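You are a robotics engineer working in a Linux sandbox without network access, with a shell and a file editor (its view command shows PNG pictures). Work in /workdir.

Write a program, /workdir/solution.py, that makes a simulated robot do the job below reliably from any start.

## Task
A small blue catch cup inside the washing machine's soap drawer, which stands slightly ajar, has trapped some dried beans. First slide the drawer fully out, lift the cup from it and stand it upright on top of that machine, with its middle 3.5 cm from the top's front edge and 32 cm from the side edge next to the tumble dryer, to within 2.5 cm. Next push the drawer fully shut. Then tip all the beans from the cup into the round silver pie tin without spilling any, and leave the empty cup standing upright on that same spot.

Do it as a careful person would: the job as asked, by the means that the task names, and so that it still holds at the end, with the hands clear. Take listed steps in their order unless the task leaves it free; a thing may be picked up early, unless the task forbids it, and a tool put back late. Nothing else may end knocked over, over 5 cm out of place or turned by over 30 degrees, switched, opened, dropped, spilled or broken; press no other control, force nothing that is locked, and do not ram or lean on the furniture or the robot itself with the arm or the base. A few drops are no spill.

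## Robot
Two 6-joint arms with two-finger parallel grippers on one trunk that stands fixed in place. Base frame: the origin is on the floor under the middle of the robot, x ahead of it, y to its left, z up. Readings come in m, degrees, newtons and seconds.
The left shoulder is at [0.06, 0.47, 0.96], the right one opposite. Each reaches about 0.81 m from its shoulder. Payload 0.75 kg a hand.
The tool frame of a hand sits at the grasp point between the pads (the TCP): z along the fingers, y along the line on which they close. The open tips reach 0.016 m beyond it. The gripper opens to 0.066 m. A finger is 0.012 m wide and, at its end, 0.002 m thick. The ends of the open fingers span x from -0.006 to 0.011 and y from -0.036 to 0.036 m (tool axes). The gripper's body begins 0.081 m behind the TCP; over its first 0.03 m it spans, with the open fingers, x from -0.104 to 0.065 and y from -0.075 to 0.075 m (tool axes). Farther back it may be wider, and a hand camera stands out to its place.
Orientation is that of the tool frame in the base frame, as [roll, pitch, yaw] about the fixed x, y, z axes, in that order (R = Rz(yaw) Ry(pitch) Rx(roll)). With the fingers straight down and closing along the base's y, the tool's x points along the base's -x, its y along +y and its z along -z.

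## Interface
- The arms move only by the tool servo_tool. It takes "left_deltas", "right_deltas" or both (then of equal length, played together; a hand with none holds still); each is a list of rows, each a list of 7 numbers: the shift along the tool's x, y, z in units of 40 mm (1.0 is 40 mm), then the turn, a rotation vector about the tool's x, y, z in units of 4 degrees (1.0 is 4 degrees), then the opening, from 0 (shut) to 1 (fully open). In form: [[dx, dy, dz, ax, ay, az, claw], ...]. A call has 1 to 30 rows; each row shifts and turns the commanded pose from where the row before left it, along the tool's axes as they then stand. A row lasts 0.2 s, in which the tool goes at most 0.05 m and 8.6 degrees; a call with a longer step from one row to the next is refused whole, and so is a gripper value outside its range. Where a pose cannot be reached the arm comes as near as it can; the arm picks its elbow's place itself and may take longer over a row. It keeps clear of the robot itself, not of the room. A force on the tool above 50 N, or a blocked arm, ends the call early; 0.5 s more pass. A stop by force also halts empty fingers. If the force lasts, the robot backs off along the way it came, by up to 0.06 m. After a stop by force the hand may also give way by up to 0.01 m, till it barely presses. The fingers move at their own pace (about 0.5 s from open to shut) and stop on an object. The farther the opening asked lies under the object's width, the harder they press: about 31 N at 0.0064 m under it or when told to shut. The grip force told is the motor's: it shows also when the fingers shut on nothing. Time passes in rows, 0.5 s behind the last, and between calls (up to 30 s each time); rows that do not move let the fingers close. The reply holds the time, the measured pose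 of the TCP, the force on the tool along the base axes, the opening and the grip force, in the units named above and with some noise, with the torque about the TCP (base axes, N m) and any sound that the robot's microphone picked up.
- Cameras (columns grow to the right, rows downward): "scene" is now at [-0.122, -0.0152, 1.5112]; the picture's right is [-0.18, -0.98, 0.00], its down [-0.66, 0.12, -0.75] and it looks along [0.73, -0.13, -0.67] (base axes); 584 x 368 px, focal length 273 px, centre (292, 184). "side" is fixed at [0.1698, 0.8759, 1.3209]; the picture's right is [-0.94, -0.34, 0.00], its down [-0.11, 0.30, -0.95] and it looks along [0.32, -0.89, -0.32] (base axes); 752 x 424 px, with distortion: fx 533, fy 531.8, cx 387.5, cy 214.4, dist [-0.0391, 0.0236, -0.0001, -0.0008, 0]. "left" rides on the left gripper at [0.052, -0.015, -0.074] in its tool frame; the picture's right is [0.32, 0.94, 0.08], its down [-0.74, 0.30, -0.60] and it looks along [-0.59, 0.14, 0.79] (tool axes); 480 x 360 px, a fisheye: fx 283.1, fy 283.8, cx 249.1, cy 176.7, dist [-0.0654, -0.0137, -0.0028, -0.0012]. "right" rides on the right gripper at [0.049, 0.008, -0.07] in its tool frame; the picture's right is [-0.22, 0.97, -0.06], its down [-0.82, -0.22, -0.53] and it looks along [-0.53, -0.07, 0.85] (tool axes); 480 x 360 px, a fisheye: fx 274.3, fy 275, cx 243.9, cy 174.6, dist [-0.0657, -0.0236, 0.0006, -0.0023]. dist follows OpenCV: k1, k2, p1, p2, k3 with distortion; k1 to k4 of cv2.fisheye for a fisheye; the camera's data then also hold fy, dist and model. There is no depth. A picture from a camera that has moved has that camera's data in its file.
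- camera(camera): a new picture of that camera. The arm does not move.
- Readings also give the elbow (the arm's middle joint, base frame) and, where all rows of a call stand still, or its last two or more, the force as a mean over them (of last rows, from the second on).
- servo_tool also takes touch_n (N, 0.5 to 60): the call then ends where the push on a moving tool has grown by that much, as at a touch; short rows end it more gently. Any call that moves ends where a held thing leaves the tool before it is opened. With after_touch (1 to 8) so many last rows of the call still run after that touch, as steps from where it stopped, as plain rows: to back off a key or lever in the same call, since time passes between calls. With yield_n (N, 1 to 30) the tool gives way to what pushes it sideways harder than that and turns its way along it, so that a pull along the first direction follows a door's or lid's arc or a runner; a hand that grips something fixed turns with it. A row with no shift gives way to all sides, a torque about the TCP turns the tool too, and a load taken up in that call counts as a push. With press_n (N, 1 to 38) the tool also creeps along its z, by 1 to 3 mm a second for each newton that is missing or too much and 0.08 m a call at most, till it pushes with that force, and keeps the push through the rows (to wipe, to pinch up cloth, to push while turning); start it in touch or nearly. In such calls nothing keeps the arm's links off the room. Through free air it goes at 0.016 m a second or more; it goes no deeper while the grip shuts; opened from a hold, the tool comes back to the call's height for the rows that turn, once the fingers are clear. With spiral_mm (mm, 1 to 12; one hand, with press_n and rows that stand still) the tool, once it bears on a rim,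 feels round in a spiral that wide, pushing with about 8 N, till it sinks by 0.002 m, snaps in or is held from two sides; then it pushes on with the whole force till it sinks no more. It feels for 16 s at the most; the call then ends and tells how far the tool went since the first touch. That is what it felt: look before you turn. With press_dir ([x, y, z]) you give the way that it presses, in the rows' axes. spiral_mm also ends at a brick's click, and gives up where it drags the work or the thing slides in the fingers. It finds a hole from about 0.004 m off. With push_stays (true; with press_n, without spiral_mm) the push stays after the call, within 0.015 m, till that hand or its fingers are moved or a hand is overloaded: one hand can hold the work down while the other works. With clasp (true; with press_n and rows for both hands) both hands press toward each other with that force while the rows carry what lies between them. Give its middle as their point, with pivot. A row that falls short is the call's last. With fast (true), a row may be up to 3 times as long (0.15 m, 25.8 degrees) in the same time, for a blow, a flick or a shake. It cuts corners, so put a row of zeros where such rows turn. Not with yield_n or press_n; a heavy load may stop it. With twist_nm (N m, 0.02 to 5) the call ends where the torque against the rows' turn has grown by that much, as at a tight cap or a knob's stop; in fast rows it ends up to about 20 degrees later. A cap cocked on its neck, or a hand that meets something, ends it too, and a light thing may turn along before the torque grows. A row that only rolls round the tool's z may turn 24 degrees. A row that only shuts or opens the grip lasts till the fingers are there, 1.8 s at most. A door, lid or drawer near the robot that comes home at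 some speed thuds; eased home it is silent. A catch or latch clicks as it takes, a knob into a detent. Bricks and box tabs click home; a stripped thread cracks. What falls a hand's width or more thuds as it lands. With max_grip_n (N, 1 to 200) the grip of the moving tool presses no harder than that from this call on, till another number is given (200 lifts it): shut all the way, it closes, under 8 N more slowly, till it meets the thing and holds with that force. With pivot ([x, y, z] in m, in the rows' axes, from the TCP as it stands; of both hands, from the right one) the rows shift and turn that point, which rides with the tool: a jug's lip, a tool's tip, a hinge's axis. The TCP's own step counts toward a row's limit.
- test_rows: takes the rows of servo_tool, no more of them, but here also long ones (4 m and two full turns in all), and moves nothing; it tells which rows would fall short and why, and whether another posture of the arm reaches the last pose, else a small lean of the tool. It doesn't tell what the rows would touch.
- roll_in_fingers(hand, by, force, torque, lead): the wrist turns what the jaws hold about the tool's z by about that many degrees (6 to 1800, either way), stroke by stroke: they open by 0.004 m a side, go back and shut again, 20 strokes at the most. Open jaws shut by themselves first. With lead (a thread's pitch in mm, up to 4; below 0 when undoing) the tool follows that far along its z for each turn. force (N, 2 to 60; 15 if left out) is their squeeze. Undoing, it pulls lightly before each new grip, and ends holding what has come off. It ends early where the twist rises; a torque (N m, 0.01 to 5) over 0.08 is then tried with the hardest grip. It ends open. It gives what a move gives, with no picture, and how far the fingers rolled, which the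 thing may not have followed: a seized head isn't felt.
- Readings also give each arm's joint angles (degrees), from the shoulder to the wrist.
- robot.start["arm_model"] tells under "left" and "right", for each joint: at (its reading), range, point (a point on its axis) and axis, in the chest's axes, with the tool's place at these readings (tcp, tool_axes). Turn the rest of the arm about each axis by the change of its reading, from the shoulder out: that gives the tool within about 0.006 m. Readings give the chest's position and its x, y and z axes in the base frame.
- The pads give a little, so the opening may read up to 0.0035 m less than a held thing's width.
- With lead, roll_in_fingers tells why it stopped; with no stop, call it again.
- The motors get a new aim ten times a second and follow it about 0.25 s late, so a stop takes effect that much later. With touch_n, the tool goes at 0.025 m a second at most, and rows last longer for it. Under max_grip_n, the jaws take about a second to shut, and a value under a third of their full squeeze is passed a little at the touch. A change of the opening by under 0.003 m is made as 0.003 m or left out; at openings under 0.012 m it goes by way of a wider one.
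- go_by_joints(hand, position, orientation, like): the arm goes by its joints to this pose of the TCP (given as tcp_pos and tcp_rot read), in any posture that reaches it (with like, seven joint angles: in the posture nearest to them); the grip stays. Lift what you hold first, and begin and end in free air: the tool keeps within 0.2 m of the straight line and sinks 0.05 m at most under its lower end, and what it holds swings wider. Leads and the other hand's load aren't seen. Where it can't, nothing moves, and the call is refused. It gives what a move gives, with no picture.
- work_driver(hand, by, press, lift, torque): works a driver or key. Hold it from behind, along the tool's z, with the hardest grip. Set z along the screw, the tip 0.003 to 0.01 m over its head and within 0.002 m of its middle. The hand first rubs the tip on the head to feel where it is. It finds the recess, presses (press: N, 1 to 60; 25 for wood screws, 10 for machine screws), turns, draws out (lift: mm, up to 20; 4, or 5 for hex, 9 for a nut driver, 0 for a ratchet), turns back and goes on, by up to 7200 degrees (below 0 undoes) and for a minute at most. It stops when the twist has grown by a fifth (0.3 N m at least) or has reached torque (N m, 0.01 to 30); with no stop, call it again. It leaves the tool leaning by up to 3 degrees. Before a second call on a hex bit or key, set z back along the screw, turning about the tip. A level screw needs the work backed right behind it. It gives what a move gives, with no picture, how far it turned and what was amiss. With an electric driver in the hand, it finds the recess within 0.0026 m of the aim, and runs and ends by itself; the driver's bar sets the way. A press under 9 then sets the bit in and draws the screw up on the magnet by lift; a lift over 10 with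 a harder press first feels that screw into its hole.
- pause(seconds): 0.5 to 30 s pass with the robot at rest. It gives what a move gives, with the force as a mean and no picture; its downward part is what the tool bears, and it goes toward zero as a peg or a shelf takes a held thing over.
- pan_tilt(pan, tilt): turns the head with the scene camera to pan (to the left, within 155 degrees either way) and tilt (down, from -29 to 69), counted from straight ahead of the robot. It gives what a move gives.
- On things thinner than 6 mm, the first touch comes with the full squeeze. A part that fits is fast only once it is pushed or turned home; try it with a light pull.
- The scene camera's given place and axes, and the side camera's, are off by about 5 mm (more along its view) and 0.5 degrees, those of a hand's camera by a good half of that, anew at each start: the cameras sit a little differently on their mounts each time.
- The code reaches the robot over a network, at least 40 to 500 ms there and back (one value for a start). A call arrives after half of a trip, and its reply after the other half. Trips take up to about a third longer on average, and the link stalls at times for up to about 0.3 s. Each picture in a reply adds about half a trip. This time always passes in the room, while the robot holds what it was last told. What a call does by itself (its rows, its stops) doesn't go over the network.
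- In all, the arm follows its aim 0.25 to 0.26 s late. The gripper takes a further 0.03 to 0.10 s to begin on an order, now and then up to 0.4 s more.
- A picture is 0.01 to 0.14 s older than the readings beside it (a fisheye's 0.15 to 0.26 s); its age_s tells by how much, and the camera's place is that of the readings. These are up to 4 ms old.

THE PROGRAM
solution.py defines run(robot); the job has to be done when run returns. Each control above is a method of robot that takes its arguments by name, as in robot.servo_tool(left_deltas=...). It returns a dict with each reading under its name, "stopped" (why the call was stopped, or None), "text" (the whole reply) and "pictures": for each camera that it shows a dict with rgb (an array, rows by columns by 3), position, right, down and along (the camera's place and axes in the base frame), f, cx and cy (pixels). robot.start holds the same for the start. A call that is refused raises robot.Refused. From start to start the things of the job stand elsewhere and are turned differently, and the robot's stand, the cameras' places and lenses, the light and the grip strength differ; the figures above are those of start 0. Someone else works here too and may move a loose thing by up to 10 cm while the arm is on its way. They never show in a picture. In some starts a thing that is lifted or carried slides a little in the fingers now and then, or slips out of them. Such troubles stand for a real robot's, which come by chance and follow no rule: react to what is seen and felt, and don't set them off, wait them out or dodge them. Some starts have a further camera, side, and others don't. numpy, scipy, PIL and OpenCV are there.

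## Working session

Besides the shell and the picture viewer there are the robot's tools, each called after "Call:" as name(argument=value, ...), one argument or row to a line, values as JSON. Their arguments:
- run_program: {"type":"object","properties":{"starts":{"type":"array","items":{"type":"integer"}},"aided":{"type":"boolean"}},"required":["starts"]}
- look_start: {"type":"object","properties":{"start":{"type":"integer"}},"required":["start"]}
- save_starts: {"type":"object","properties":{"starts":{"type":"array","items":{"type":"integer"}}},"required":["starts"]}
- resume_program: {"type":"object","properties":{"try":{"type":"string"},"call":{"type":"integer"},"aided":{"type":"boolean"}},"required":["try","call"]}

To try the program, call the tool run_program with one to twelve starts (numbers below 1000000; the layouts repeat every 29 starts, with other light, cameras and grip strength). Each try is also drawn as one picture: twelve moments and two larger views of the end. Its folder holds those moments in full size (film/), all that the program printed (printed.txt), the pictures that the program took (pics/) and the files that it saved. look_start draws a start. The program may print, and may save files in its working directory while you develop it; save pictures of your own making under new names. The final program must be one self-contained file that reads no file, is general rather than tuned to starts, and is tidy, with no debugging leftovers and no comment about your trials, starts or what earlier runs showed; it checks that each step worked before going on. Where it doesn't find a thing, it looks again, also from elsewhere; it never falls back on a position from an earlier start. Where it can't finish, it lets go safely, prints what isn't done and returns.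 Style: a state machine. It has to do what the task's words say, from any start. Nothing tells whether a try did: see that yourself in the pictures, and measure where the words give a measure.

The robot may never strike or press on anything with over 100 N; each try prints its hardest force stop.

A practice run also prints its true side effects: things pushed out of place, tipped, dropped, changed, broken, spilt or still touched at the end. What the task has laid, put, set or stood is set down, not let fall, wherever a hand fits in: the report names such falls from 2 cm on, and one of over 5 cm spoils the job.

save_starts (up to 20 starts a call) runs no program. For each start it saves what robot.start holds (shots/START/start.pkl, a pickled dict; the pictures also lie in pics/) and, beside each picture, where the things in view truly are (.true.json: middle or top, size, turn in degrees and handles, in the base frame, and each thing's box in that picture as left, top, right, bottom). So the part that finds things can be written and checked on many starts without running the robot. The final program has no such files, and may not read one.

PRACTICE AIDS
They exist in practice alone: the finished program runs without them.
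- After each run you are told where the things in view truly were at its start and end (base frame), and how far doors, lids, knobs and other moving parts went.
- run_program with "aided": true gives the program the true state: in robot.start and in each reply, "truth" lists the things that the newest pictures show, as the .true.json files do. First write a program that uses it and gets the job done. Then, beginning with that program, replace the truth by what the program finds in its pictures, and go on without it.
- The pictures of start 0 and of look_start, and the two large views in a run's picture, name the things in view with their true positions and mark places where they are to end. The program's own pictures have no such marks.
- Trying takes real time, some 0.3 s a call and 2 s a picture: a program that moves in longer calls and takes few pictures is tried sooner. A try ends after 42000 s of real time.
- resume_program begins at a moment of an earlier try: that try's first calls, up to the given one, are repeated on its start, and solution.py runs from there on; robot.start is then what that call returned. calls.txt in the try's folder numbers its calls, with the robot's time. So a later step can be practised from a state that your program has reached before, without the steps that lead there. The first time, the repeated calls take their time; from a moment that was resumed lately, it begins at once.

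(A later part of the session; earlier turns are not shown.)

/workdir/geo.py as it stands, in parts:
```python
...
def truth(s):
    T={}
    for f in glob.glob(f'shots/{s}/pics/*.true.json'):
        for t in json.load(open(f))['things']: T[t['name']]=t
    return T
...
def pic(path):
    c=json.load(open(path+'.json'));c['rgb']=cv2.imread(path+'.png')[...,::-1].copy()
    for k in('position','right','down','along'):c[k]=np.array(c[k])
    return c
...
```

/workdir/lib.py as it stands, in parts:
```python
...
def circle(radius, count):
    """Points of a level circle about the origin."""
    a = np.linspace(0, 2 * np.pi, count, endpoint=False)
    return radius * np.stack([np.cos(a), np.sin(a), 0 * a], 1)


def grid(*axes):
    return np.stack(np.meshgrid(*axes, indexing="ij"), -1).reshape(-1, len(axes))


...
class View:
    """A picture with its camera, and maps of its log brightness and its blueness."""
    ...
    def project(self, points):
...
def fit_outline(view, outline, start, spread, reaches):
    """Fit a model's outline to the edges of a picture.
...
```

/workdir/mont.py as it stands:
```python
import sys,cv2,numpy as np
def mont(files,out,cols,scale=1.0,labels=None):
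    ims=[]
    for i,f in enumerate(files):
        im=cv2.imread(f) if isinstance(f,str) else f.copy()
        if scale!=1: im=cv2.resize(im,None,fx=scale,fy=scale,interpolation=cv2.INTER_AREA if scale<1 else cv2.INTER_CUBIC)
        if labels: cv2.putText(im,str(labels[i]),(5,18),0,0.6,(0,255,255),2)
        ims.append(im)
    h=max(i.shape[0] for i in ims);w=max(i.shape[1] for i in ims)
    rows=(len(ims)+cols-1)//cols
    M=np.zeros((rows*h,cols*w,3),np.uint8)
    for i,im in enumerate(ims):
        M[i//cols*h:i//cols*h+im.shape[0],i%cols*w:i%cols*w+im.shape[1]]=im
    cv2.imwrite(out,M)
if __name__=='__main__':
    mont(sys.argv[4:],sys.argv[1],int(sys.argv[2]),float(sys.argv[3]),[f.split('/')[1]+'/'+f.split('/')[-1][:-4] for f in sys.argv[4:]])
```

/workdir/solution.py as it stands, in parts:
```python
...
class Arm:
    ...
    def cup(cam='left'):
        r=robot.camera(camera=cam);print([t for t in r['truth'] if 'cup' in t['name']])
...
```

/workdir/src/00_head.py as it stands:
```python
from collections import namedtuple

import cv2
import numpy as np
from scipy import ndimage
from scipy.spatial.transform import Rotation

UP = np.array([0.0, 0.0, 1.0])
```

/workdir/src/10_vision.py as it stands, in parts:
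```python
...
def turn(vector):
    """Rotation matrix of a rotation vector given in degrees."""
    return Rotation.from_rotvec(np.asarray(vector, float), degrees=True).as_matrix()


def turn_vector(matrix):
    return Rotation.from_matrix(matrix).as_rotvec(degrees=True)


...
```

```bash
cd /workdir; grep -E "^(left|right) t|^\[" runs/008_start0/printed.txt | head -13 | cut -c1-260; P=runs/008_start0/pics; python3 mont.py v/a.png 4 0.7 $(ls $P/*.png | grep -v 000_)
```

```text
left t 34.6 n 5 err mm [-2.1 -0.2  3.2] deg [-1.5 -0.7 -0.5] F [-10.6  11.3   0. ] w 0.0655 0.1 q [46.2, 23.1, 0.0, 93.4, 0.6, 62.0, -44.6] None []
left t 36.2 n 5 err mm [ 2.  -4.3  7.2] deg [-1.8 -0.8 -0.3] F [ 1.5 -3.7  5.2] w 0.0655 0.1 q [46.1, 27.7, 0.0, 94.6, 0.8, 55.9, -44.7] None []
[{'name': 'humidity cup', 'centre': [0.37, 0.147, 0.78], 'size': [0.057, 0.054, 0.051], 'yaw': 178.0, 'tilt': 0, 'foot_top_z': [0.755, 0.806]}]
left t 38.4 n 10 err mm [ 0.8 -3.2 33.3] deg [-1.5 -0.4 -0.3] F [-5.2  5.4 -4.6] w 0.0655 0.0 q [46.1, 29.9, 0.0, 95.4, 0.9, 53.4, -44.8] stopped in row 6 (left hand): the force on the tool changed by as much as was asked; the commanded pose now lies on the ro
[{'name': 'humidity cup', 'centre': [0.371, 0.146, 0.781], 'size': [0.057, 0.054, 0.051], 'yaw': 178.0, 'tilt': 0, 'foot_top_z': [0.755, 0.806]}]
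left t 40.0 n 1 err mm [ 0.6 -3.4 33.3] deg [-1.5 -0.3 -0.3] F [-2.2  2.5  0.8] w 0.0563 8.7 q [46.1, 29.9, 0.0, 95.4, 1.0, 53.4, -44.8] None []
[{'name': 'humidity cup', 'centre': [0.373, 0.146, 0.781], 'size': [0.057, 0.054, 0.051], 'yaw': 177.0, 'tilt': 0, 'foot_top_z': [0.755, 0.806]}]
left t 42.7 n 9 err mm [-2.   0.6 25.6] deg [-1.1  0.4 -0.3] F [-1.9  0.4 -9.6] w 0.0563 9.4 q [45.8, 19.9, 0.0, 87.6, 1.1, 72.0, -44.9] None []
[{'name': 'humidity cup', 'centre': [0.371, 0.151, 0.895], 'size': [0.057, 0.054, 0.051], 'yaw': 178.0, 'tilt': 1, 'foot_top_z': [0.869, 0.921]}]
left t 46.7 n 16 err mm [ 2.1  3.3 40.2] deg [-2.2 -1.6 -0.4] F [-0.8 16.7 -2.9] w 0.0563 8.8 q [86.5, 16.8, 0.0, 90.7, -1.6, 70.2, -3.4] None []
[{'name': 'humidity cup', 'centre': [0.1, 0.035, 0.903], 'size': [0.057, 0.054, 0.051], 'yaw': 178.0, 'tilt': 3, 'foot_top_z': [0.875, 0.93]}]
[{'name': 'humidity cup', 'centre': [0.1, 0.035, 0.903], 'size': [0.057, 0.054, 0.051], 'yaw': 178.0, 'tilt': 3, 'foot_top_z': [0.875, 0.93]}]
left t 48.3 n 17 err mm [  1.9   2.3 115.8] deg [-1.9 -1.7 -0.4] F [ 0.6  4.6 -3.5] w 0.0563 9.4 q [86.6, 17.4, 0.0, 90.6, -1.7, 70.0, -3.3] stopped in row 3 (left hand): the force on the tool changed by as much as was asked; the commanded pose now lies on the
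```

View /workdir/v/a.png

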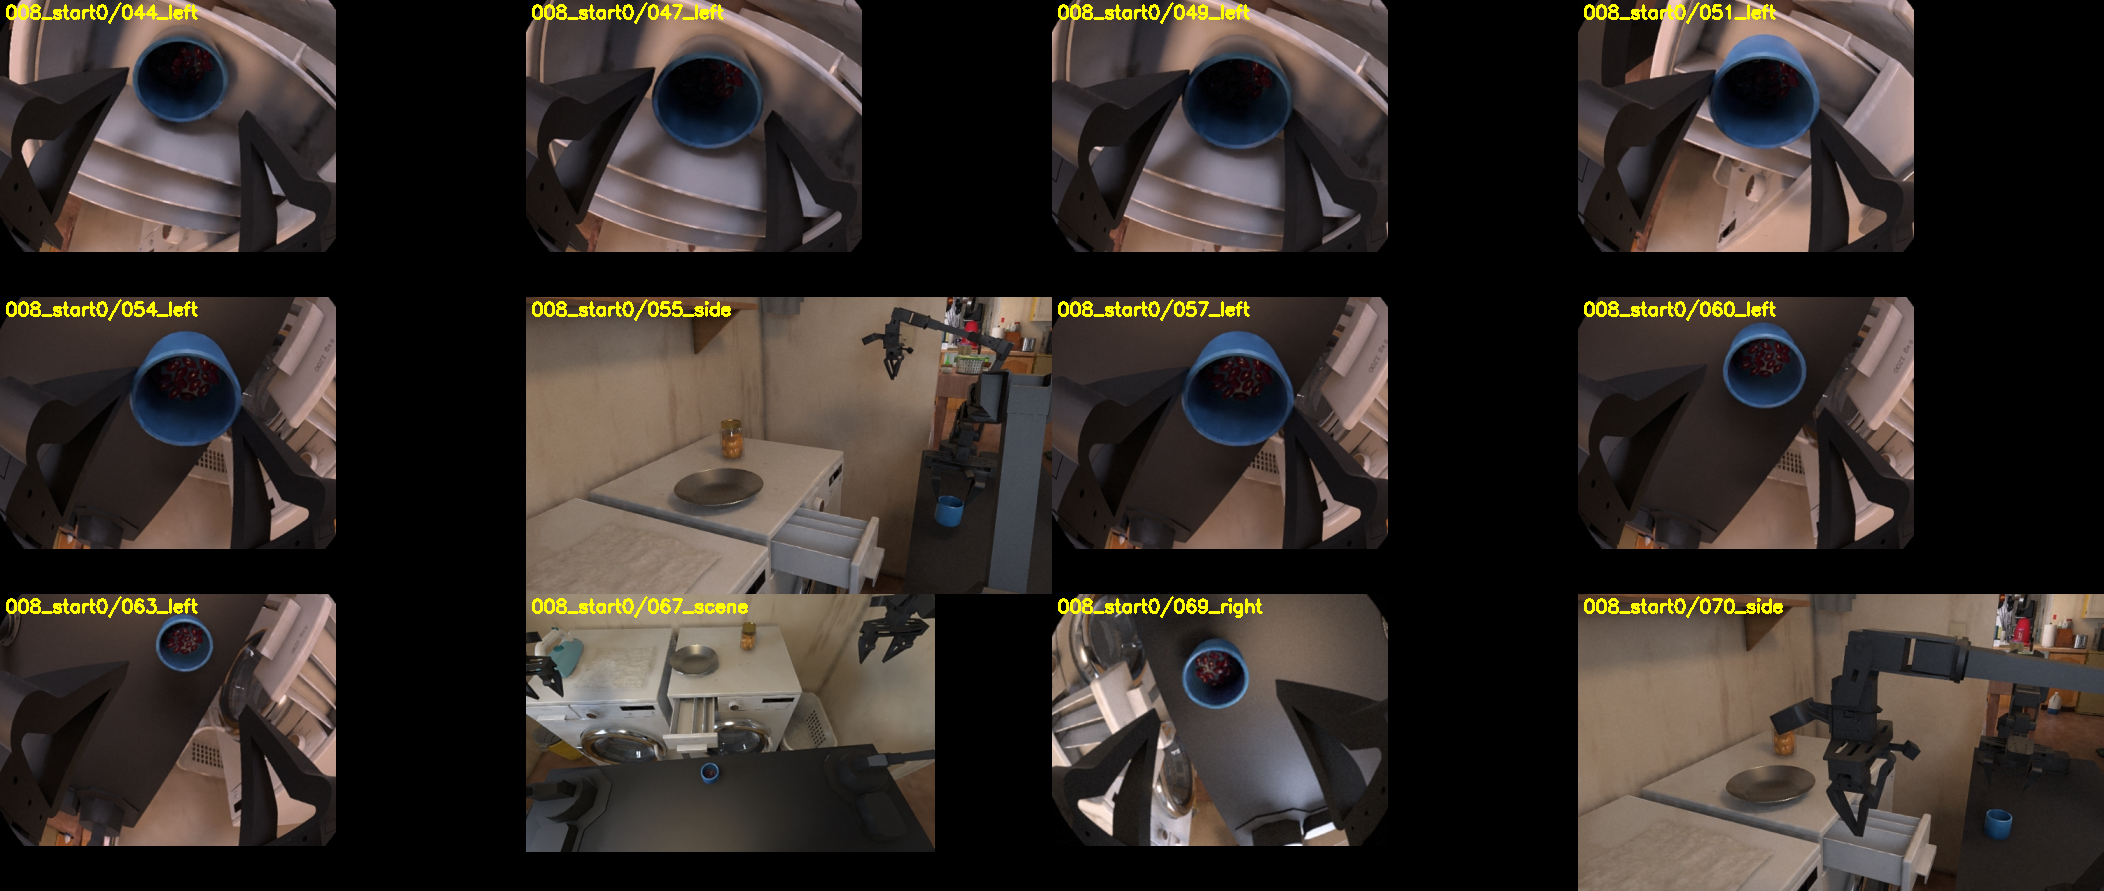

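```bash
cd /workdir
cat > src/20_kin.py <<'E'
# ---------------------------------------------------------------- arm kinematics

SHOULDER = {"left": np.array([0.06, 0.47, 0.96]), "right": np.array([0.06, -0.47, 0.96])}
UPPER_ARM, FOREARM, HAND, CROOK = 0.3059, 0.3, 0.1997, 11.23
JOINT_LOW = np.array([-175.0, -104.0, 2.0, -175.0, -105.0, -175.0])
JOINT_HIGH = np.array([175.0, 70.0, 178.0, 175.0, 126.0, 175.0])
READING_SIGN = {"left": np.array([-1, 1, 1, -1, 1, -1]), "right": np.ones(6)}
TOOL_AT_ZERO = turn([0, 90, 0])

Pose = namedtuple("Pose", "position axes")


def forward(side, joints):
    heading, shoulder, elbow = joints[:3]
    upper = Rotation.from_euler("ZY", [heading, shoulder + CROOK - 90], degrees=True).as_matrix()
    fore = Rotation.from_euler("ZY", [heading, shoulder + elbow - 90], degrees=True).as_matrix()
    axes = fore @ Rotation.from_euler("XYX", joints[3:], degrees=True).as_matrix() @ TOOL_AT_ZERO
    return Pose(SHOULDER[side] + UPPER_ARM * upper[:, 0] + FOREARM * fore[:, 0] + HAND * axes[:, 2], axes)


def stretch(side, pose):
    """Distance from the shoulder to the wrist."""
    return float(np.linalg.norm(pose.position - HAND * pose.axes[:, 2] - SHOULDER[side]))


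def inverse(side, pose, near=None):
    """Joint angles of a pose, with the elbow up and the wrist turned as little from near as can be."""
    wrist = pose.position - HAND * pose.axes[:, 2] - SHOULDER[side]
    span = np.clip(np.linalg.norm(wrist), 0.05, UPPER_ARM + FOREARM - 1e-6)
    heading = np.degrees(np.arctan2(wrist[1], wrist[0]))
    rise = np.degrees(np.arctan2(wrist[2], np.hypot(*wrist[:2])))
    lift = np.degrees(np.arccos((UPPER_ARM ** 2 + span ** 2 - FOREARM ** 2) / (2 * UPPER_ARM * span)))
    dip = np.degrees(np.arccos((FOREARM ** 2 + span ** 2 - UPPER_ARM ** 2) / (2 * FOREARM * span))) - rise
    shoulder = 90 - rise - lift - CROOK
    m = Rotation.from_euler("ZY", [heading, dip], degrees=True).as_matrix().T @ pose.axes @ TOOL_AT_ZERO.T
    bent = np.degrees([np.arctan2(m[1, 0], -m[2, 0]), np.arccos(np.clip(m[0, 0], -1, 1)),
                       np.arctan2(m[0, 1], m[0, 2])])
    before = np.zeros(3) if near is None else near[3:]
    steps = [(option - before + 180) % 360 - 180 for option in (bent, bent * [1, -1, 1] + [180, 0, 180])]
    return np.concatenate([[heading, shoulder, dip - shoulder + 90], before + min(steps, key=np.linalg.norm)])


E
cat src/00_head.py src/10_vision.py src/20_kin.py > lib.py; python3 - <<'E'
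import re
from lib import *
np.set_printoptions(precision=2,suppress=True,linewidth=200)
prev={}
for l in open('runs/003_start0/printed.txt'):
    m=re.match(r'(\w+) t .* err mm \[(.*?)\] deg \[(.*?)\] F \[(.*?)\] w .* q \[(.*?)\]',l)
    if not m: continue
    side=m[1];e,d,F=[np.array(x.split(),float) for x in m.groups()[1:4]];q=np.delete(np.array(m[5].split(','),float),2)*READING_SIGN[side]
    P=forward(side,q);assert np.allclose(inverse(side,P,q),q,atol=1e-6)
    C=Pose(P.position-e/1000,turn(-d)@P.axes)
    print(side,(P.position*1000).round(1),'moved',(q-prev.get(side,q)).round(1),'lag',inverse(side,C,q)-q);prev[side]=q
E
```

```text
left [ 305.   469.6 1147.7] moved [0. 0. 0. 0. 0. 0.] lag [-0.41 -1.19  0.44  0.52  0.14 -0.36]
left [ 305.   470.9 1147.7] moved [0.3 0.  0.  0.  0.  0.1] lag [-0.57 -1.2   0.47  0.52  0.12 -0.42]
left [ 305.   470.9 1147.7] moved [0. 0. 0. 0. 0. 0.] lag [-0.57 -1.2   0.47  0.52  0.12 -0.42]
left [ 305.   470.9 1147.7] moved [0. 0. 0. 0. 0. 0.] lag [-0.57 -1.2   0.47  0.52  0.12 -0.42]
right [ 303.7 -470.4 1145.9] moved [0. 0. 0. 0. 0. 0.] lag [ 0.87 -0.77 -0.26 -0.93  0.51  0.71]
right [ 303.5 -471.5 1145.4] moved [-0.5  0.   0.1  0.3  0.  -0.2] lag [ 1.27 -0.76 -0.26 -1.13  0.4   0.85]
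right [ 303.5 -471.5 1145.4] moved [0. 0. 0. 0. 0. 0.] lag [ 1.27 -0.76 -0.26 -1.13  0.4   0.85]
left [ 366.7  151.1 1021.9] moved [-53.5  26.7  -2.9  16.6 -36.3  34.3] lag [-0.19  0.77 -0.82  0.35 -0.17  0.45]
left [404.2 144.5 921.6] moved [  3.5   9.9   5.9   1.8 -16.8  -1. ] lag [ 0.14  0.66  0.33  0.44 -0.47 -0.4 ]
left [421.8 143.4 874. ] moved [ 1.6  6.2  0.2  1.4 -6.3 -0.7] lag [ 0.14  0.52  0.38  0.36 -0.56 -0.64]
left [436.2 144.8 823.6] moved [ 1.5  6.8 -0.6  1.5 -5.7 -0.9] lag [ 0.19  0.54 -0.29  0.45 -0.64 -0.6 ]
left [436.4 145.  822.6] moved [ 0.1  0.1  0.  -0.2 -0.1  0.3] lag [ 0.06  0.38 -0.13  0.71 -0.54 -0.97]
left [425.3 145.4 823.4] moved [-1.2 -1.5  2.8  1.8 -1.4 -2.8] lag [-0.47 -0.25  0.82  0.05 -0.16 -1.22]
left [405.1 145.9 823.3] moved [-2.  -2.   3.7  1.4 -0.9 -3.4] lag [-0.5  -0.3   0.87 -0.01 -0.24 -1.24]
left [385.4 147.4 822.6] moved [-2.  -1.8  3.4  1.3 -0.6 -3.3] lag [-0.54 -0.34  0.95 -0.07 -0.38 -1.19]
left [365.9 147.3 823.2] moved [-2.2 -1.8  3.1  1.2 -0.6 -3.3] lag [-0.65 -0.31  0.95 -0.03 -0.38 -1.33]
left [345.2 148.4 822.6] moved [-2.4 -1.7  3.2  1.3 -0.5 -3.6] lag [-0.61 -0.2   0.7  -0.27 -0.22 -1.18]
left [325.4 149.2 822.4] moved [-2.5 -1.5  2.7  1.2 -0.1 -3.6] lag [-0.59 -0.22  0.74 -0.3  -0.39 -1.08]
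left [305.4 150.1 822.5] moved [-2.6 -1.5  2.6  0.9 -0.1 -3.5] lag [-0.63 -0.24  0.67 -0.35 -0.32 -1.05]
left [286.9 150.9 822.7] moved [-2.6 -1.3  2.2  0.9  0.1 -3.4] lag [-0.86 -0.2   0.62 -0.51 -0.21 -1.24]
left [268.8 151.8 822.5] moved [-2.7 -1.1  2.   0.9  0.2 -3.5] lag [-1.06 -0.26  0.64 -0.87 -0.13 -1.13]
left [268.8 151.5 822.5] moved [ 0.   0.   0.   0.  -0.1  0. ] lag [-1.09 -0.27  0.62 -0.88 -0.1  -1.14]
left [233.3 155.6 886.1] moved [ -5.2 -10.2  -1.   -6.6  13.1   3.3] lag [-0.15 -1.46 -0.37 -0.59  0.27  0.41]
left [310.  149.2 941.5] moved [ 11.3  -0.2 -11.9  -4.4   5.5 -72.8] lag [ 0.23  0.52 -0.46 -0.23  0.23 -0.43]
left [335.4 145.  880.4] moved [  3.1   8.3   1.5   2.2 -10.3  -1.9] lag [ 0.24  0.58  0.54  0.22 -0.51 -0.26]
left [350.2 145.3 842.9] moved [ 1.8  5.5  0.1  2.2 -5.6 -1.5] lag [ 0.09  0.72  0.38  0.5  -0.42 -0.72]
```

```bash
cd /workdir && cat > src/30_arm.py <<'E'
def grip_axes(bearing, lean, flipped=False):
    """Tool axes of a hand that leans from upright toward a bearing, its fingers closing level.

    The hand's camera is on the low side, or on the high side if flipped.
    """
    return turn([0, 0, bearing + 180]) @ turn([0, 180 - lean, 0]) @ turn([0, 0, 180 * flipped])


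def shifted(pose, shift):
    return Pose(pose.position + shift, pose.axes)


def backed(pose, distance):
    return shifted(pose, -distance * pose.axes[:, 2])


def straight(start, end, step=0.025, step_angle=5.0):
    """Poses along the straight way from start (left out) to end."""
    shift, swing = end.position - start.position, turn_vector(end.axes @ start.axes.T)
    count = int(np.ceil(max(np.linalg.norm(shift) / step, np.linalg.norm(swing) / step_angle, 1e-6)))
    return [Pose(start.position + shift * i / count, turn(swing * i / count) @ start.axes)
            for i in range(1, count + 1)]


def through(poses, step=0.025, step_angle=5.0):
    return [pose for a, b in zip(poses, poses[1:]) for pose in straight(a, b, step, step_angle)]


# ---------------------------------------------------------------- moving an arm

class Setback(Exception):
    """A step did not work out."""


class Arm:
    """One arm. Its joints trail their aim, so the aim leads each by the lag last seen that way."""

    def __init__(self, robot, side):
        self.robot, self.side = robot, side
        self.read(robot.start)
        self.aim = self.pose
        self.claw = 1.0
        self.lag_rising = np.array([0.35, 0.9, 0.4, 0.4, 0.4, 0.4])
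        self.lag_falling = -self.lag_rising

    def read(self, reply):
        side = self.side
        axes = Rotation.from_euler("xyz", reply[side + "_tcp_rot"], degrees=True).as_matrix()
        self.pose = Pose(np.array(reply[side + "_tcp_pos"]), axes)
        self.joints = inverse(side, self.pose, np.delete(reply[side + "_joint angles"], 2) * READING_SIGN[side])
        self.force = np.array(reply[side + "_wrist_force"])
        self.width = reply[side + "_width"]

    def _play(self, aims, **options):
        """Send the aims as rows; tell whether all of them ran."""
        aims = through([self.aim] + aims, 0.048, 8.3)
        for first in range(0, len(aims), 30):
            rows = []
            for aim in aims[first:first + 30]:
                shift = self.aim.axes.T @ (aim.position - self.aim.position) / 0.04
                swing = turn_vector(self.aim.axes.T @ aim.axes) / 4
                rows.append([*shift.tolist(), *swing.tolist(), self.claw])
                self.aim = aim
            reply = self.robot.servo_tool(**{self.side + "_deltas": rows}, **options)
            self.read(reply)
            if reply["stopped"]:
                self.aim = self.pose
                return False
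        return True

    def follow(self, poses, step=0.025, step_angle=5.0, touching=False):
        """Go straight from pose to pose. Unless touching, nothing may stop the hand."""
        start = joints = self.joints
        lag = np.clip(inverse(self.side, self.aim, joints) - joints, -3, 3)
        run = np.zeros(6)
        aims = []
        for pose in through([self.pose] + list(poses), step, step_angle):
            change = inverse(self.side, pose, joints) - joints
            joints = joints + change
            run = np.where(run * change >= 0, run + change, change)
            wanted = np.where(change > 0, self.lag_rising, self.lag_falling)
            lag = lag + (wanted - lag) * np.minimum(np.abs(change) / 0.15, 1)
            aims.append(forward(self.side, joints + lag))
        ran = self._play(aims + aims[-1:])
        if touching:
            return ran
        if not ran or np.linalg.norm(self.pose.position - poses[-1].position) > 0.025:
            raise Setback(f"the {self.side} hand was held up on its way")
        seen = joints + lag - self.joints
        telling = (np.abs(run) > 0.25) & (np.abs(self.joints - start) > 0.1) & (np.abs(seen) < 2.5)
        self.lag_rising = np.where(telling & (run > 0), seen, self.lag_rising)
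        self.lag_falling = np.where(telling & (run < 0), seen, self.lag_falling)
        return True

    def settle(self, pose, within=0.0015):
        """Go to a pose and make good what is left of the error."""
        for _ in range(3):
            self.follow([pose], 0.015, 4.0)
            if np.linalg.norm(self.pose.position - pose.position) < within:
                break

    def swing(self, joints):
        """Go through free air by the joints."""
        pose = forward(self.side, joints)
        reply = self.robot.go_by_joints(
            hand=self.side, position=pose.position.tolist(),
            orientation=Rotation.from_matrix(pose.axes).as_euler("xyz", degrees=True).tolist(),
            like=np.insert(joints * READING_SIGN[self.side], 2, 0).tolist())
        self.read(reply)
        self.aim = self.pose if reply["stopped"] else pose
        if reply["stopped"]:
            raise Setback(f"the {self.side} arm was held up on its way")

    def set_claw(self, claw, **options):
        self.claw = float(claw)
        self._play([self.aim] * 3, **options)


E
cat > dbg_log.py <<'E'

import pickle
class Logged:
    def __init__(s,robot): s.robot=robot;s.start=robot.start;s.Refused=robot.Refused;s.log=[]
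    def __getattr__(s,name):
        def call(**kw):
            r=getattr(s.robot,name)(**kw);s.log.append((name,kw,r));return r
        return call
    def save(s): pickle.dump(s.log,open('log.pkl','wb'))
def mframe(T):
    top=T['washing machine top'];d=T['washing machine soap drawer']
    s=(top['size'][0]+top['size'][1])/1.11
    c=np.array(top['top']);h=np.array(d['handles'][0])
    loc=np.array([-0.3031-d['now']/s,0.190])
    v=(h-c)[:2];yaw=np.arctan2(v[1],v[0])-np.arctan2(loc[1],loc[0]);yaw=np.degrees((yaw+np.pi)%(2*np.pi)-np.pi)
    return c+s*turn([0,0,yaw])@[-0.27,0.30,0],yaw,s
E
cat src/00_head.py src/10_vision.py src/20_kin.py src/30_arm.py dbg_log.py > solution.py; cat >> solution.py <<'E'
def run(robot):
    robot=Logged(robot)
    o,yaw,k=mframe({t['name']:t for t in robot.start['truth']});R=turn([0,0,yaw])
    A={s:Arm(robot,s) for s in('left','right')};E=[]
    def err(a,p):E.append(((a.pose.position-p.position)*1000).round().astype(int).tolist())
    for s,a in A.items():
        p=Pose(SHOULDER[s]+[.22,0,.2],grip_axes(180,0));a.swing(inverse(s,p));err(a,p)
    robot.pan_tilt(pan=-8,tilt=46);robot.camera(camera='scene')
    g=o+k*R@[-.039,-.068,-.03]
    s=min(A,key=lambda s:np.linalg.norm(g-SHOULDER[s]));a=A[s]
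    for lean in range(0,50,5):
        p=Pose(g,R@turn([0,-20,0])@grip_axes(90 if s=='left' else -90,lean))
        if stretch(s,p)<.59:break
    q=backed(p,.16);a.swing(inverse(s,q));err(a,q)
    for d in(.11,.06,.03):
        q=backed(p,d);a.follow([q]);err(a,q);robot.camera(camera=s)
    q=shifted(q,[-.004,0,0]);a.follow([q]);err(a,q)
    q=shifted(q,[0,.004,0]);a.follow([q]);err(a,q)
    q=backed(p,.12);a.follow([q]);err(a,q)
    q=backed(p,.06);a.follow([q]);err(a,q)
    print(s,lean,E,a.lag_rising.round(1),a.lag_falling.round(1));robot.save()
E
```

```text
(no output)
```

Call:
run_program(
  starts=[4,27,8],
  aided=true,
)

```text
start 4: the program ran to its end; ended at 15 s after 15 calls; force stops 0; side effects: none; picture: runs/009_start4/film.png
truly, at the start (base frame, m): washing machine soap drawer middle [0.484, 0.048, 0.75], slid to 0.039 (shut 0.0, open 0.195); humidity cup middle [0.511, 0.087, 0.746], turned 173.0 degrees; washing machine top top [0.692, -0.16, 0.828], turned -97.0 degrees; pie tin middle [0.539, 0.053, 0.846], turned -86.0 degrees; washing machine program dial middle [0.412, -0.121, 0.756], turned to -0.0 degrees (shut 0.0, open 315.0); washing machine power button middle [0.402, -0.272, 0.741], slid to -0.0 (shut 0.0, open 0.002); tumble dryer power button middle [0.459, 0.35, 0.741], slid to -0.0 (shut 0.0, open 0.002)
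truly, at the end (base frame, m): washing machine soap drawer middle [0.484, 0.048, 0.75], slid to 0.039 (shut 0.0, open 0.195); humidity cup middle [0.511, 0.087, 0.746], turned 173.0 degrees; washing machine top top [0.692, -0.16, 0.828], turned -97.0 degrees; pie tin middle [0.544, 0.051, 0.846], turned -86.0 degrees; tumble dryer start button middle [0.446, 0.248, 0.741], slid to -0.0 (shut 0.0, open 0.002); washing machine program dial middle [0.412, -0.121, 0.756], turned to -0.0 degrees (shut 0.0, open 315.0); tumble dryer power button middle [0.459, 0.35, 0.741], slid to -0.0 (shut 0.0, open 0.002); washing machine power button middle [0.402, -0.272, 0.741], slid to -0.0 (shut 0.0, open 0.002); linen napkin middle [0.685, 0.39, 0.829], its own corners [[0.857, 0.522, 0.829], [0.564, 0.56, 0.829], [0.52, 0.267, 0.829], [0.813, 0.229, 0.832]], 100% lying open; tumble dryer program dial middle [0.469, 0.501, 0.756], turned to -0.0 degrees (shut 0.0, open 315.0); coffee bag middle [0.666, -0.235, 0.933], turned 36.0 degrees; washing machine start button middle [0.389, -0.374, 0.741], slid to -0.0 (shut 0.0, open 0.002)
truly, parts that move: washing machine soap drawer slides from 0 (shut) to 195 (open) mm: 39 at the start, 39 to 39 on the way, 39 at the end; washing machine program dial turns from 0 (shut) to 315 (open) degrees: -0 at the start, -0 to -0 on the way, -0 at the end; washing machine power button slides from 0 (shut) to 2 (open) mm: -0 at the start, -0 to -0 on the way, -0 at the end; tumble dryer power button slides from 0 (shut) to 2 (open) mm: -0 at the start, -0 to -0 on the way, -0 at the end; tumble dryer program dial turns from 0 (shut) to 315 (open) degrees: -0 at the start, -0 to -0 on the way, -0 at the end; washing machine start button slides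 from 0 (shut) to 2 (open) mm: -0 at the start, -0 to -0 on the way, -0 at the end; tumble dryer start button slides from 0 (shut) to 2 (open) mm: -0 at the start, -0 to -0 on the way, -0 at the end
left 0 [[5, -1, -4], [5, 1, -4], [-2, 5, -6], [0, 3, -11], [-1, 1, -1], [-2, 1, -2], [-3, 0, -5], [-1, 2, -7], [-3, 0, -13], [-1, 0, -1]] [ 0.2 -0.3  0.2  0.4  0.1 -0.1] [-0.1 -0.9 -0.6  0.1 -0.7 -0.3]

start 27: the program ran to its end; ended at 22 s after 15 calls; force stops 0; side effects: none; picture: runs/009_start27/film.png
truly, at the start (base frame, m): washing machine soap drawer middle [0.587, -0.092, 0.775], slid to 0.04 (shut 0.0, open 0.2); humidity cup middle [0.634, -0.077, 0.771], turned 136.0 degrees; washing machine top top [0.627, -0.391, 0.855], turned -134.0 degrees; pie tin middle [0.698, -0.264, 0.874], turned 66.0 degrees; washing machine program dial middle [0.424, -0.185, 0.782], turned to -0.0 degrees (shut 0.0, open 315.0); washing machine power button middle [0.321, -0.301, 0.766], slid to -0.0 (shut 0.0, open 0.002)
truly, at the end (base frame, m): washing machine soap drawer middle [0.587, -0.092, 0.775], slid to 0.04 (shut 0.0, open 0.2); humidity cup middle [0.634, -0.077, 0.771], turned 136.0 degrees; washing machine top top [0.627, -0.391, 0.855], turned -134.0 degrees; pie tin middle [0.698, -0.264, 0.874], turned 66.0 degrees; tumble dryer start button middle [0.682, 0.094, 0.766], slid to -0.0 (shut 0.0, open 0.002); washing machine program dial middle [0.424, -0.185, 0.782], turned to -0.0 degrees (shut 0.0, open 315.0); tumble dryer power button middle [0.755, 0.169, 0.766], slid to -0.0 (shut 0.0, open 0.002); washing machine power button middle [0.321, -0.301, 0.766], slid to -0.0 (shut 0.0, open 0.002); linen napkin middle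 [0.965, 0.061, 0.856], its own corners [[1.186, 0.06, 0.856], [0.972, 0.274, 0.856], [0.753, 0.063, 0.856], [0.968, -0.15, 0.859]], 100% lying open; can of soup middle [0.568, -0.448, 0.91], turned -100.0 degrees; tumble dryer program dial middle [0.858, 0.286, 0.782], turned to -0.0 degrees (shut 0.0, open 315.0)
truly, parts that move: washing machine soap drawer slides from 0 (shut) to 200 (open) mm: 40 at the start, 40 to 40 on the way, 40 at the end; washing machine program dial turns from 0 (shut) to 315 (open) degrees: -0 at the start, -0 to -0 on the way, -0 at the end; washing machine power button slides from 0 (shut) to 2 (open) mm: -0 at the start, -0 to -0 on the way, -0 at the end; washing machine start button slides from 0 (shut) to 2 (open) mm: -0 at the start, -0 to -0 on the way, -0 at the end; tumble dryer start button slides from 0 (shut) to 2 (open) mm: -0 at the start, -0 to -0 on the way, -0 at the end; tumble dryer power button slides from 0 (shut) to 2 (open) mm: -0 at the start, -0 to -0 on the way, -0 at the end; tumble dryer program dial turns from 0 (shut) to 315 (open) degrees: -0 at the start, -0 to -0 on the way, -0 at the end; washing machine door turns from 0 (shut) to 130 (open) degrees: 0 at the start, 0 to 0 on the way, 0 at the end
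right 30 [[3, -1, -4], [6, 0, -5], [-2, -4, -9], [1, -3, -16], [-4, -2, 1], [0, 1, -1], [-7, -4, -19], [1, 2, 3], [0, -1, -17], [2, 0, -5]] [ 0.1 -0.7 -0.4 -0.  -0.  -0.1] [-0.2 -0.9 -0.3 -0.2 -0.6 -0.1]

start 8: the program ran to its end; ended at 19 s after 15 calls; force stops 0; side effects: none; picture: runs/009_start8/film.png
truly, at the start (base frame, m): washing machine soap drawer middle [0.564, -0.07, 0.763], slid to 0.04 (shut 0.0, open 0.2); humidity cup middle [0.591, -0.028, 0.76], turned 175.0 degrees; washing machine top top [0.787, -0.273, 0.844], turned -95.0 degrees; pie tin middle [0.625, -0.047, 0.862], turned 91.0 degrees; washing machine program dial middle [0.499, -0.246, 0.77], turned to -0.0 degrees (shut 0.0, open 315.0); tumble dryer start button middle [0.517, 0.134, 0.754], slid to -0.0 (shut 0.0, open 0.002)
truly, at the end (base frame, m): washing machine soap drawer middle [0.564, -0.07, 0.763], slid to 0.04 (shut 0.0, open 0.2); humidity cup middle [0.591, -0.028, 0.76], turned 175.0 degrees; washing machine top top [0.787, -0.273, 0.844], turned -95.0 degrees; pie tin middle [0.632, -0.048, 0.862], turned 93.0 degrees; tumble dryer start button middle [0.517, 0.134, 0.754], slid to -0.0 (shut 0.0, open 0.002); washing machine program dial middle [0.499, -0.246, 0.77], turned to -0.0 degrees (shut 0.0, open 315.0); tumble dryer power button middle [0.525, 0.239, 0.754], slid to -0.0 (shut 0.0, open 0.002); pill bottle middle [0.773, -0.198, 0.892], turned -137.0 degrees; lid middle [0.773, -0.198, 0.934], turned -137.0 degrees; washing machine power button middle [0.495, -0.401, 0.754], slid to -0.0 (shut 0.0, open 0.002); linen napkin middle [0.755, 0.29, 0.844], its own corners [[0.926, 0.432, 0.844], [0.624, 0.459, 0.844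], [0.592, 0.156, 0.844], [0.893, 0.13, 0.847]], 100% lying open; tumble dryer program dial middle [0.529, 0.394, 0.77], turned to -0.0 degrees (shut 0.0, open 315.0)
truly, parts that move: washing machine soap drawer slides from 0 (shut) to 200 (open) mm: 40 at the start, 40 to 40 on the way, 40 at the end; washing machine program dial turns from 0 (shut) to 315 (open) degrees: -0 at the start, -0 to -0 on the way, -0 at the end; tumble dryer start button slides from 0 (shut) to 2 (open) mm: -0 at the start, -0 to -0 on the way, -0 at the end; tumble dryer power button slides from 0 (shut) to 2 (open) mm: -0 at the start, -0 to -0 on the way, -0 at the end; washing machine power button slides from 0 (shut) to 2 (open) mm: -0 at the start, -0 to -0 on the way, -0 at the end; tumble dryer program dial turns from 0 (shut) to 315 (open) degrees: -0 at the start, -0 to -0 on the way, -0 at the end
right 0 [[4, 0, -4], [6, 1, -4], [-2, -3, -9], [2, -4, -16], [-1, 1, 1], [-3, -2, -4], [-3, -1, -12], [-1, -1, -2], [-1, 0, -8], [1, 1, 1]] [ 0.1 -0.5  0.3 -0.   0.1 -0. ] [-0.1 -1.8 -0.8 -0.2 -0.4 -0.3]
```

```bash
cd /workdir && cat src/00_head.py src/10_vision.py src/20_kin.py src/30_arm.py > lib.py; cat > lag.py <<'E'
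import pickle,sys
from lib import *
np.set_printoptions(precision=2,suppress=True,linewidth=200)
def jac(side,q):
    P=forward(side,q);J=[]
    for d in np.eye(6)*.01:
        Q=forward(side,q+d);J.append(np.r_[(Q.position-P.position)/np.radians(.01),turn_vector(Q.axes@P.axes.T)/.01])
    return np.array(J).T
def table(run):
    aim={};prev={};out=[]
    for name,kw,r in pickle.load(open(f'runs/{run}/log.pkl','rb')):
        if name=='go_by_joints': side=kw['hand'];aim[side]=Pose(np.array(kw['position']),Rotation.from_euler('xyz',kw['orientation'],degrees=True).as_matrix())
        elif name=='servo_tool':
            side='left' if 'left_deltas' in kw else 'right'
            for row in kw[side+'_deltas']:
                a=aim[side];aim[side]=Pose(a.position+a.axes@row[:3]*.04,a.axes@turn(np.array(row[3:6])*4))
        else: continue
        P=Pose(np.array(r[side+'_tcp_pos']),Rotation.from_euler('xyz',r[side+'_tcp_rot'],degrees=True).as_matrix())
        q=inverse(side,P,np.delete(r[side+'_joint angles'],2)*READING_SIGN[side])
        tau=jac(side,q).T@np.r_[r[side+'_wrist_force'],r[side+'_wrist_torque']]
        out.append((side,name,q,q-prev.get(side,q),inverse(side,aim[side],q)-q,tau));prev[side]=q
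    return out
if __name__=='__main__':
    for run in sys.argv[1:]:
        print(run)
        for side,name,q,d,l,t in table(run)[2:]: i=[0,1,2,4];print(name[:2],q[i].round(),'moved',d[i],'lag',l[i],'tau',t[i])
E
python3 lag.py 009_start4 009_start27 009_start8
```

```text
009_start4
go [-56.  17.  93.  60.] moved [-55.43  38.41  -0.84 -49.45] lag [-0.37 -0.16 -0.68 -0.33] tau [0.62 1.01 4.68 3.08]
se [-54.  23.  94.  53.] moved [ 1.5   6.32  1.01 -7.23] lag [ 0.17 -0.3   0.15 -0.39] tau [-0.23 -2.67 -2.35 -0.33]
se [-53.  28.  94.  46.] moved [ 1.4   4.85 -0.01 -6.32] lag [ 0.21 -0.22 -0.77 -0.2 ] tau [0.36 0.31 4.19 2.87]
se [-52.  32.  93.  43.] moved [ 0.78  4.16 -0.81 -3.12] lag [ 0.39 -0.27 -0.8  -0.15] tau [0.77 0.7  4.63 3.  ]
se [-53.  32.  93.  43.] moved [-0.48 -0.03  0.47 -0.03] lag [-0.09 -1.31 -0.01 -0.25] tau [-0.12 -1.14 -3.06 -1.33]
se [-52.  32.  94.  43.] moved [ 0.73  0.03  0.49 -0.35] lag [ 0.23 -1.83  0.24 -0.38] tau [-1.15 -0.23 -3.83 -2.21]
se [-55.  22.  93.  54.] moved [-3.14 -9.71 -0.78 11.46] lag [-0.15 -2.54 -0.57  0.09] tau [ 0.11  3.66  1.68 -0.48]
se [-53.  28.  93.  47.] moved [ 2.19  5.66  0.21 -7.46] lag [ 0.19 -0.3  -0.01 -0.7 ] tau [-0.3  -1.58  0.24  0.87]
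009_start27
go [53. 34. 69. 53.] moved [ 52.75  55.55 -24.83 -56.35] lag [ 0.07 -0.25 -0.78 -0.47] tau [-1.26  0.86  4.85  3.77]
se [51. 42. 63. 49.] moved [-2.08  8.47 -5.59 -3.73] lag [-0.13 -0.54 -0.6  -0.02] tau [-0.03 -0.56  1.49  1.63]
se [49. 48. 57. 48.] moved [-1.42  5.88 -6.26 -1.25] lag [-0.26  0.46 -2.14  0.18] tau [-1.22  1.89  5.87  4.51]
se [48. 55. 49. 48.] moved [-1.08  6.86 -7.94  0.07] lag [-0.3   0.34 -2.05  0.63] tau [-1.37  1.69  5.58  4.32]
se [49. 55. 52. 48.] moved [ 0.56 -0.03  2.93 -0.25] lag [ 0.06 -1.77 -0.92  0.12] tau [ 1.16 -1.38 -4.68 -3.47]
se [49. 55. 48. 49.] moved [-0.    0.1  -3.61  0.75] lag [-0.03 -1.69 -1.5   0.47] tau [-0.82  2.69  2.06  0.8 ]
se [51. 41. 63. 51.] moved [  2.52 -13.96  15.3    2.01] lag [ 0.07 -2.73 -0.37 -0.01] tau [ 0.8   2.   -2.54 -3.05]
se [49. 50. 54. 49.] moved [-2.25  9.03 -9.43 -1.62] lag [-0.17 -0.65 -0.29 -0.63] tau [-1.15  0.93  5.22  4.44]
009_start8
go [56. 48. 37. 87.] moved [ 55.31  69.69 -56.48 -22.36] lag [ 0.13 -0.76 -0.06 -0.89] tau [-1.56  3.98  7.28  6.71]
se [54. 51. 41. 79.] moved [-1.6   3.2   4.45 -7.91] lag [-0.12 -0.45 -0.03 -0.21] tau [ 0.19 -3.91 -3.17 -1.16]
se [53. 54. 42. 74.] moved [-1.26  2.73  0.45 -5.32] lag [-0.1  -0.17 -0.42  0.08] tau [ 1.02 -4.15 -3.22 -1.11]
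se [52. 58. 41. 72.] moved [-0.77  3.76 -0.86 -1.82] lag [-0.15 -0.28 -0.88 -0.21] tau [-1.45  0.93  4.01  4.25]
se [52. 57. 43. 70.] moved [ 0.42 -0.13  1.81 -1.37] lag [ 0.19 -1.8  -0.55  0.13] tau [ 1.21 -3.02 -5.71 -4.49]
se [53. 58. 40. 72.] moved [ 0.13  0.23 -2.25  1.27] lag [ 0.14 -0.22 -1.46  0.62] tau [-2.03  3.93  7.15  5.79]
se [55. 50. 40. 81.] moved [ 2.13 -7.48 -0.77  9.21] lag [ 0.06 -2.93 -0.79  0.06] tau [0.03 5.5  3.08 0.15]
se [53. 54. 41. 74.] moved [-1.93  4.22  1.01 -6.49] lag [-0.1  -0.54  0.28 -0.39] tau [ 0.82 -4.64 -3.7  -1.4 ]
```

```bash
cd /workdir && python3 - <<'E'
s=open('src/30_arm.py').read()
s=s.replace("""        self.lag_rising = np.array([0.35, 0.9, 0.4, 0.4, 0.4, 0.4])
        self.lag_falling = -self.lag_rising
""","""        self.lag_rising = np.array([0.2, -0.3, 0.0, 0.2, 0.1, 0.2])
        self.lag_falling = np.array([-0.2, -2.5, -0.8, -0.2, -0.4, -0.2])
""").replace(" & (np.abs(self.joints - start) > 0.1) & (np.abs(seen) < 2.5)"," & (np.abs(seen) < 4)").replace("start = joints = self.joints","joints = self.joints").replace("np.abs(run) > 0.25","np.abs(run) > 0.15").replace("joints, -3, 3)","joints, -4, 4)")
open('src/30_arm.py','w').write(s)
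E
cat > src/40_washer.py <<'E'
# ---------------------------------------------------------------- the hand's shape

FULL_WIDTH, TIP = 0.066, 0.016
# Cross sections of a finger: distance from its tip, its span in x, its inner and outer face in y.
FINGER = np.array([[0.000, -0.005, 0.005, 0.000, 0.003], [0.045, -0.024, 0.016, 0.003, 0.024],
                   [0.052, -0.027, 0.024, 0.004, 0.027], [0.062, -0.031, 0.027, 0.005, 0.029],
                   [0.072, -0.025, 0.019, 0.005, 0.029], [0.090, -0.022, 0.019, 0.007, 0.029]])


def finger_points(width, sign, along):
    low, high, inner, outer = (np.interp(along, FINGER[:, 0], column) for column in FINGER.T[1:])
    return np.concatenate([np.stack([x, sign * (width / 2 + y), TIP - along], 1)
                           for x in (low, (low + high) / 2, high) for y in (inner, outer)])


def hide_fingers(view, pose, width):
    """Mark the hand's own fingers and the fisheye's dark corners as unusable."""
    hidden = np.ones(view.usable.shape, np.uint8)
    cv2.circle(hidden, tuple(int(c) for c in view.centre), int(0.9 * view.focal[0]), 0, -1)
    for sign in (-1, 1):
        for along in zip(FINGER[:-1, 0], FINGER[1:, 0]):
            pixels = view.project(pose.position + finger_points(width, sign, np.array(along)) @ pose.axes.T)
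            cv2.fillConvexPoly(hidden, cv2.convexHull(pixels.astype(np.int32)), 1)
    view.usable *= 1 - cv2.dilate(hidden, np.ones((11, 11), np.uint8))


# ---------------------------------------------------------------- the washing machine
# Its own axes start at the top's front corner next to the dryer: x backward, y left, z up.
# The measures are those of a machine of size 1; the size is found from the pictures.

HEIGHT, WIDTH, DEPTH = 0.85, 0.60, 0.55
PANEL_X, PLATE_BACK_X, PLATE_TOP_Z, PLATE_RIGHT_Y = -0.008, 0.010, -0.026, -0.218
TRAVEL, AJAR = 0.20, 0.04
WALL_YS, WALL_TOP_Z, DRAWER_FLOOR_Z = (-0.025, -0.111, -0.155, -0.197), -0.033, -0.109
DIAL, DIAL_RADIUS = np.array([-0.029, -0.295, -0.0735]), 0.0175
DISPLAY_YS, DISPLAY_ZS = (-0.428, -0.566), (-0.0365, -0.0655)


class Washer(namedtuple("Washer", "origin yaw size opening")):
    """Where the machine stands, how large it is and how far its drawer is out."""

    @property
    def axes(self):
        c, s = np.cos(np.radians(self.yaw)), np.sin(np.radians(self.yaw))
        return np.array([[c, -s, 0], [s, c, 0], [0, 0, 1]])

    def at(self, local):
        return self.origin + self.size * np.asarray(local, float) @ self.axes.T

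    def local(self, points):
        return (points - self.origin) @ self.axes / self.size


def dark_marks(opening):
    """The dark parts of the front: rows of dark points, each between two bright ones."""
    gap = PLATE_BACK_X - opening
    marks = [
        ([gap / 2, -0.04, PLATE_TOP_Z], [gap / 2, -0.19, PLATE_TOP_Z], [-gap / 2, 0, 0.014], [gap / 2 - 0.012, 0, 0]),
        ([PANEL_X, -0.45, -0.051], [PANEL_X, -0.545, -0.051], [0, 0, 0.03], [0, 0, -0.03]),
        (DIAL + [0, 0.008, 0], DIAL - [0, 0.008, 0], [0, 0.04, 0], [0, -0.04, 0]),
        ([0, 0.018, -0.05], [0, 0.018, -0.3], [0, -0.045, 0], [-0.02, 0.06, 0]),
        ([0, -0.3, -0.33], [0, -0.3, -0.40], [0, 0.27, 0.1], [0, -0.27, 0.1])]
    return np.array([[np.linspace(a, b, 8) + side for side in (np.zeros(3), one, other)] for a, b, one, other in marks])


def mark_contrast(view, points):
    """How well dark_marks placed at these points match the picture."""
    pixels = np.clip(np.rint(view.project(points)), 0, np.array(view.light.shape[::-1]) - 1).astype(int)
    light, usable = (image[pixels[..., 1], pixels[..., 0]] for image in (view.light, view.usable))
    contrast = np.minimum(light[..., 1, :], light[..., 2, :]) - light[..., 0, :]
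    return (np.clip(contrast, -0.2, 0.6) * usable.min(-2)).mean(-1)


def washer_edges(opening):
    """Edges with white on one side and something darker on the other: points and their dark neighbours."""
    gap = PLATE_BACK_X - opening
    (left, right), (top, bottom) = DISPLAY_YS, DISPLAY_ZS
    lines = [
        ([0, -0.03, -0.025], [0, -0.19, -0.025], [0, 0, -1], 24),
        ([gap, -0.03, PLATE_TOP_Z], [gap, -0.19, PLATE_TOP_Z], [1, 0, 0], 24),
        ([PANEL_X, left - 0.01, top], [PANEL_X, right + 0.01, top], [0, 0, -1], 12),
        ([PANEL_X, left - 0.01, bottom], [PANEL_X, right + 0.01, bottom], [0, 0, 1], 12),
        ([PANEL_X, left, top - 0.007], [PANEL_X, left, bottom + 0.007], [0, -1, 0], 4),
        ([PANEL_X, right, top - 0.007], [PANEL_X, right, bottom + 0.007], [0, 1, 0], 4),
        ([0.015, 0, -0.004], [0.45, 0, -0.004], [0, 1, 0], 24),
        ([0.015, -WIDTH, -0.004], [0.45, -WIDTH, -0.004], [0, -1, 0], 16),
        ([0, 0, -0.22], [0, 0, -0.42], [0, 1, 0], 10),
        ([0, -WIDTH, -0.14], [0, -WIDTH, -0.42], [0, -1, 0], 10)]
    edges = [(np.linspace(a, b, n), np.linspace(a, b, n) + 0.003 * np.array(dark)) for a, b, dark, n in lines]
    ring = circle(DIAL_RADIUS, 16)[:, ::-1]
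    return edges + [(DIAL + ring, DIAL + 0.8 * ring)]


def fit_washer(view, guess, pivot, twist, spread, reaches):
    """Fit shift, yaw, size, drawer opening and the camera's twist about the pivot."""
    def washer_of(v):
        return Washer(guess.origin + v[:3] + UP * HEIGHT * (v[4] - guess.size), v[3], v[4], v[5])

    def outline(v):
        washer, twisted = washer_of(v), turn(v[6:])
        return [(view.light, 0.12, *(pivot + (washer.at(p) - pivot) @ twisted for p in edge))
                for edge in washer_edges(washer.opening)]

    fit = fit_outline(view, outline, [0, 0, 0, guess.yaw, guess.size, guess.opening, *twist], spread, reaches)
    return washer_of(fit.values), fit


def find_washer(view):
    """The washing machine in a picture of the head's camera, or None."""
    dials = grid(np.arange(0.25, 0.85, 0.008), np.arange(-0.6, 0.45, 0.012), [HEIGHT + DIAL[2]])
    marks = dark_marks(AJAR) - DIAL
    best, guess = -np.inf, None
    for yaw in range(-60, 61, 3):
        turned = marks @ turn([0, 0, yaw]).T
        likely = dials[np.argsort(-mark_contrast(view, dials[:, None, None] + turned[2]))[:1200]]
        scores = mark_contrast(view, likely[:, None, None, None] + turned).mean(1)
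        if scores.max() > best:
            best = scores.max()
            guess = Washer(likely[scores.argmax()] - turn([0, 0, yaw]) @ DIAL, yaw, 1.0, AJAR)
    spread = [0.04, 0.03, 0.002, 3, 0.04, 0.01, 0.2, 0.2, 0.2]
    washer, fit = fit_washer(view, guess, view.position, np.zeros(3), spread, [8, 6, 4, 3, 2])
    DEBUG.update(best=best, fit=fit)
    return washer if best > 0.25 and fit.support[:4].mean() > 0.6 else None


E
cat > build.sh <<'E'
#!/bin/bash
cd /workdir; (cat src/00_head.py; echo "DEBUG={}"; cat src/[1-9]*.py) > lib.py
E
chmod +x build.sh; ./build.sh; cat > t_washer.py <<'E'
from geo import *
from lib import *
import time
np.set_printoptions(precision=1,suppress=True,linewidth=200)
items=[(s,f'shots/{s}/pics/000_scene') for s in range(40)]+[(int(f.split('start')[1].split('/')[0]),f[:-4]) for f in glob.glob('runs/009*/pics/*_scene.png') if '000_' not in f]
A=[];S=[]
for s,f in items:
    t=time.time();v=View(pic(f));w=find_washer(v);o,R,k=mframe(truth(s%29))
    if w is None: print(s,'none',DEBUG['best'],DEBUG['fit'].support);continue
    g=np.array([-.04,-.07,-.03])
    a=np.r_[(w.at(g)-o-k*R@g)*1000,w.yaw-np.degrees(np.arctan2(R[1,0],R[0,0])),(w.size/k-1)*100,w.opening*1000,DEBUG['best']*100];A.append(a);S.append(DEBUG['fit'].support)
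    if abs(a[:3]).max()>12 or abs(a[3])>1.2:print(s,a,DEBUG['fit'].support)
print(np.mean(A,0),np.std(A,0),np.min(A,0),np.mean(S,0)*100,time.time()-t)
E
python3 t_washer.py
```

```text
[-2.6  0.1  0.1 -0.1  0.1 37.9 54.6] [5.3 4.7 3.4 0.3 0.4 0.8 5. ] [-11.4  -9.1  -6.1  -0.7  -0.7  36.2  33.2] [ 99.6  99.5  99.  100.  100.   41.9  75.3  75.1  99.8  88.6 100. ] 0.9303374290466309
```

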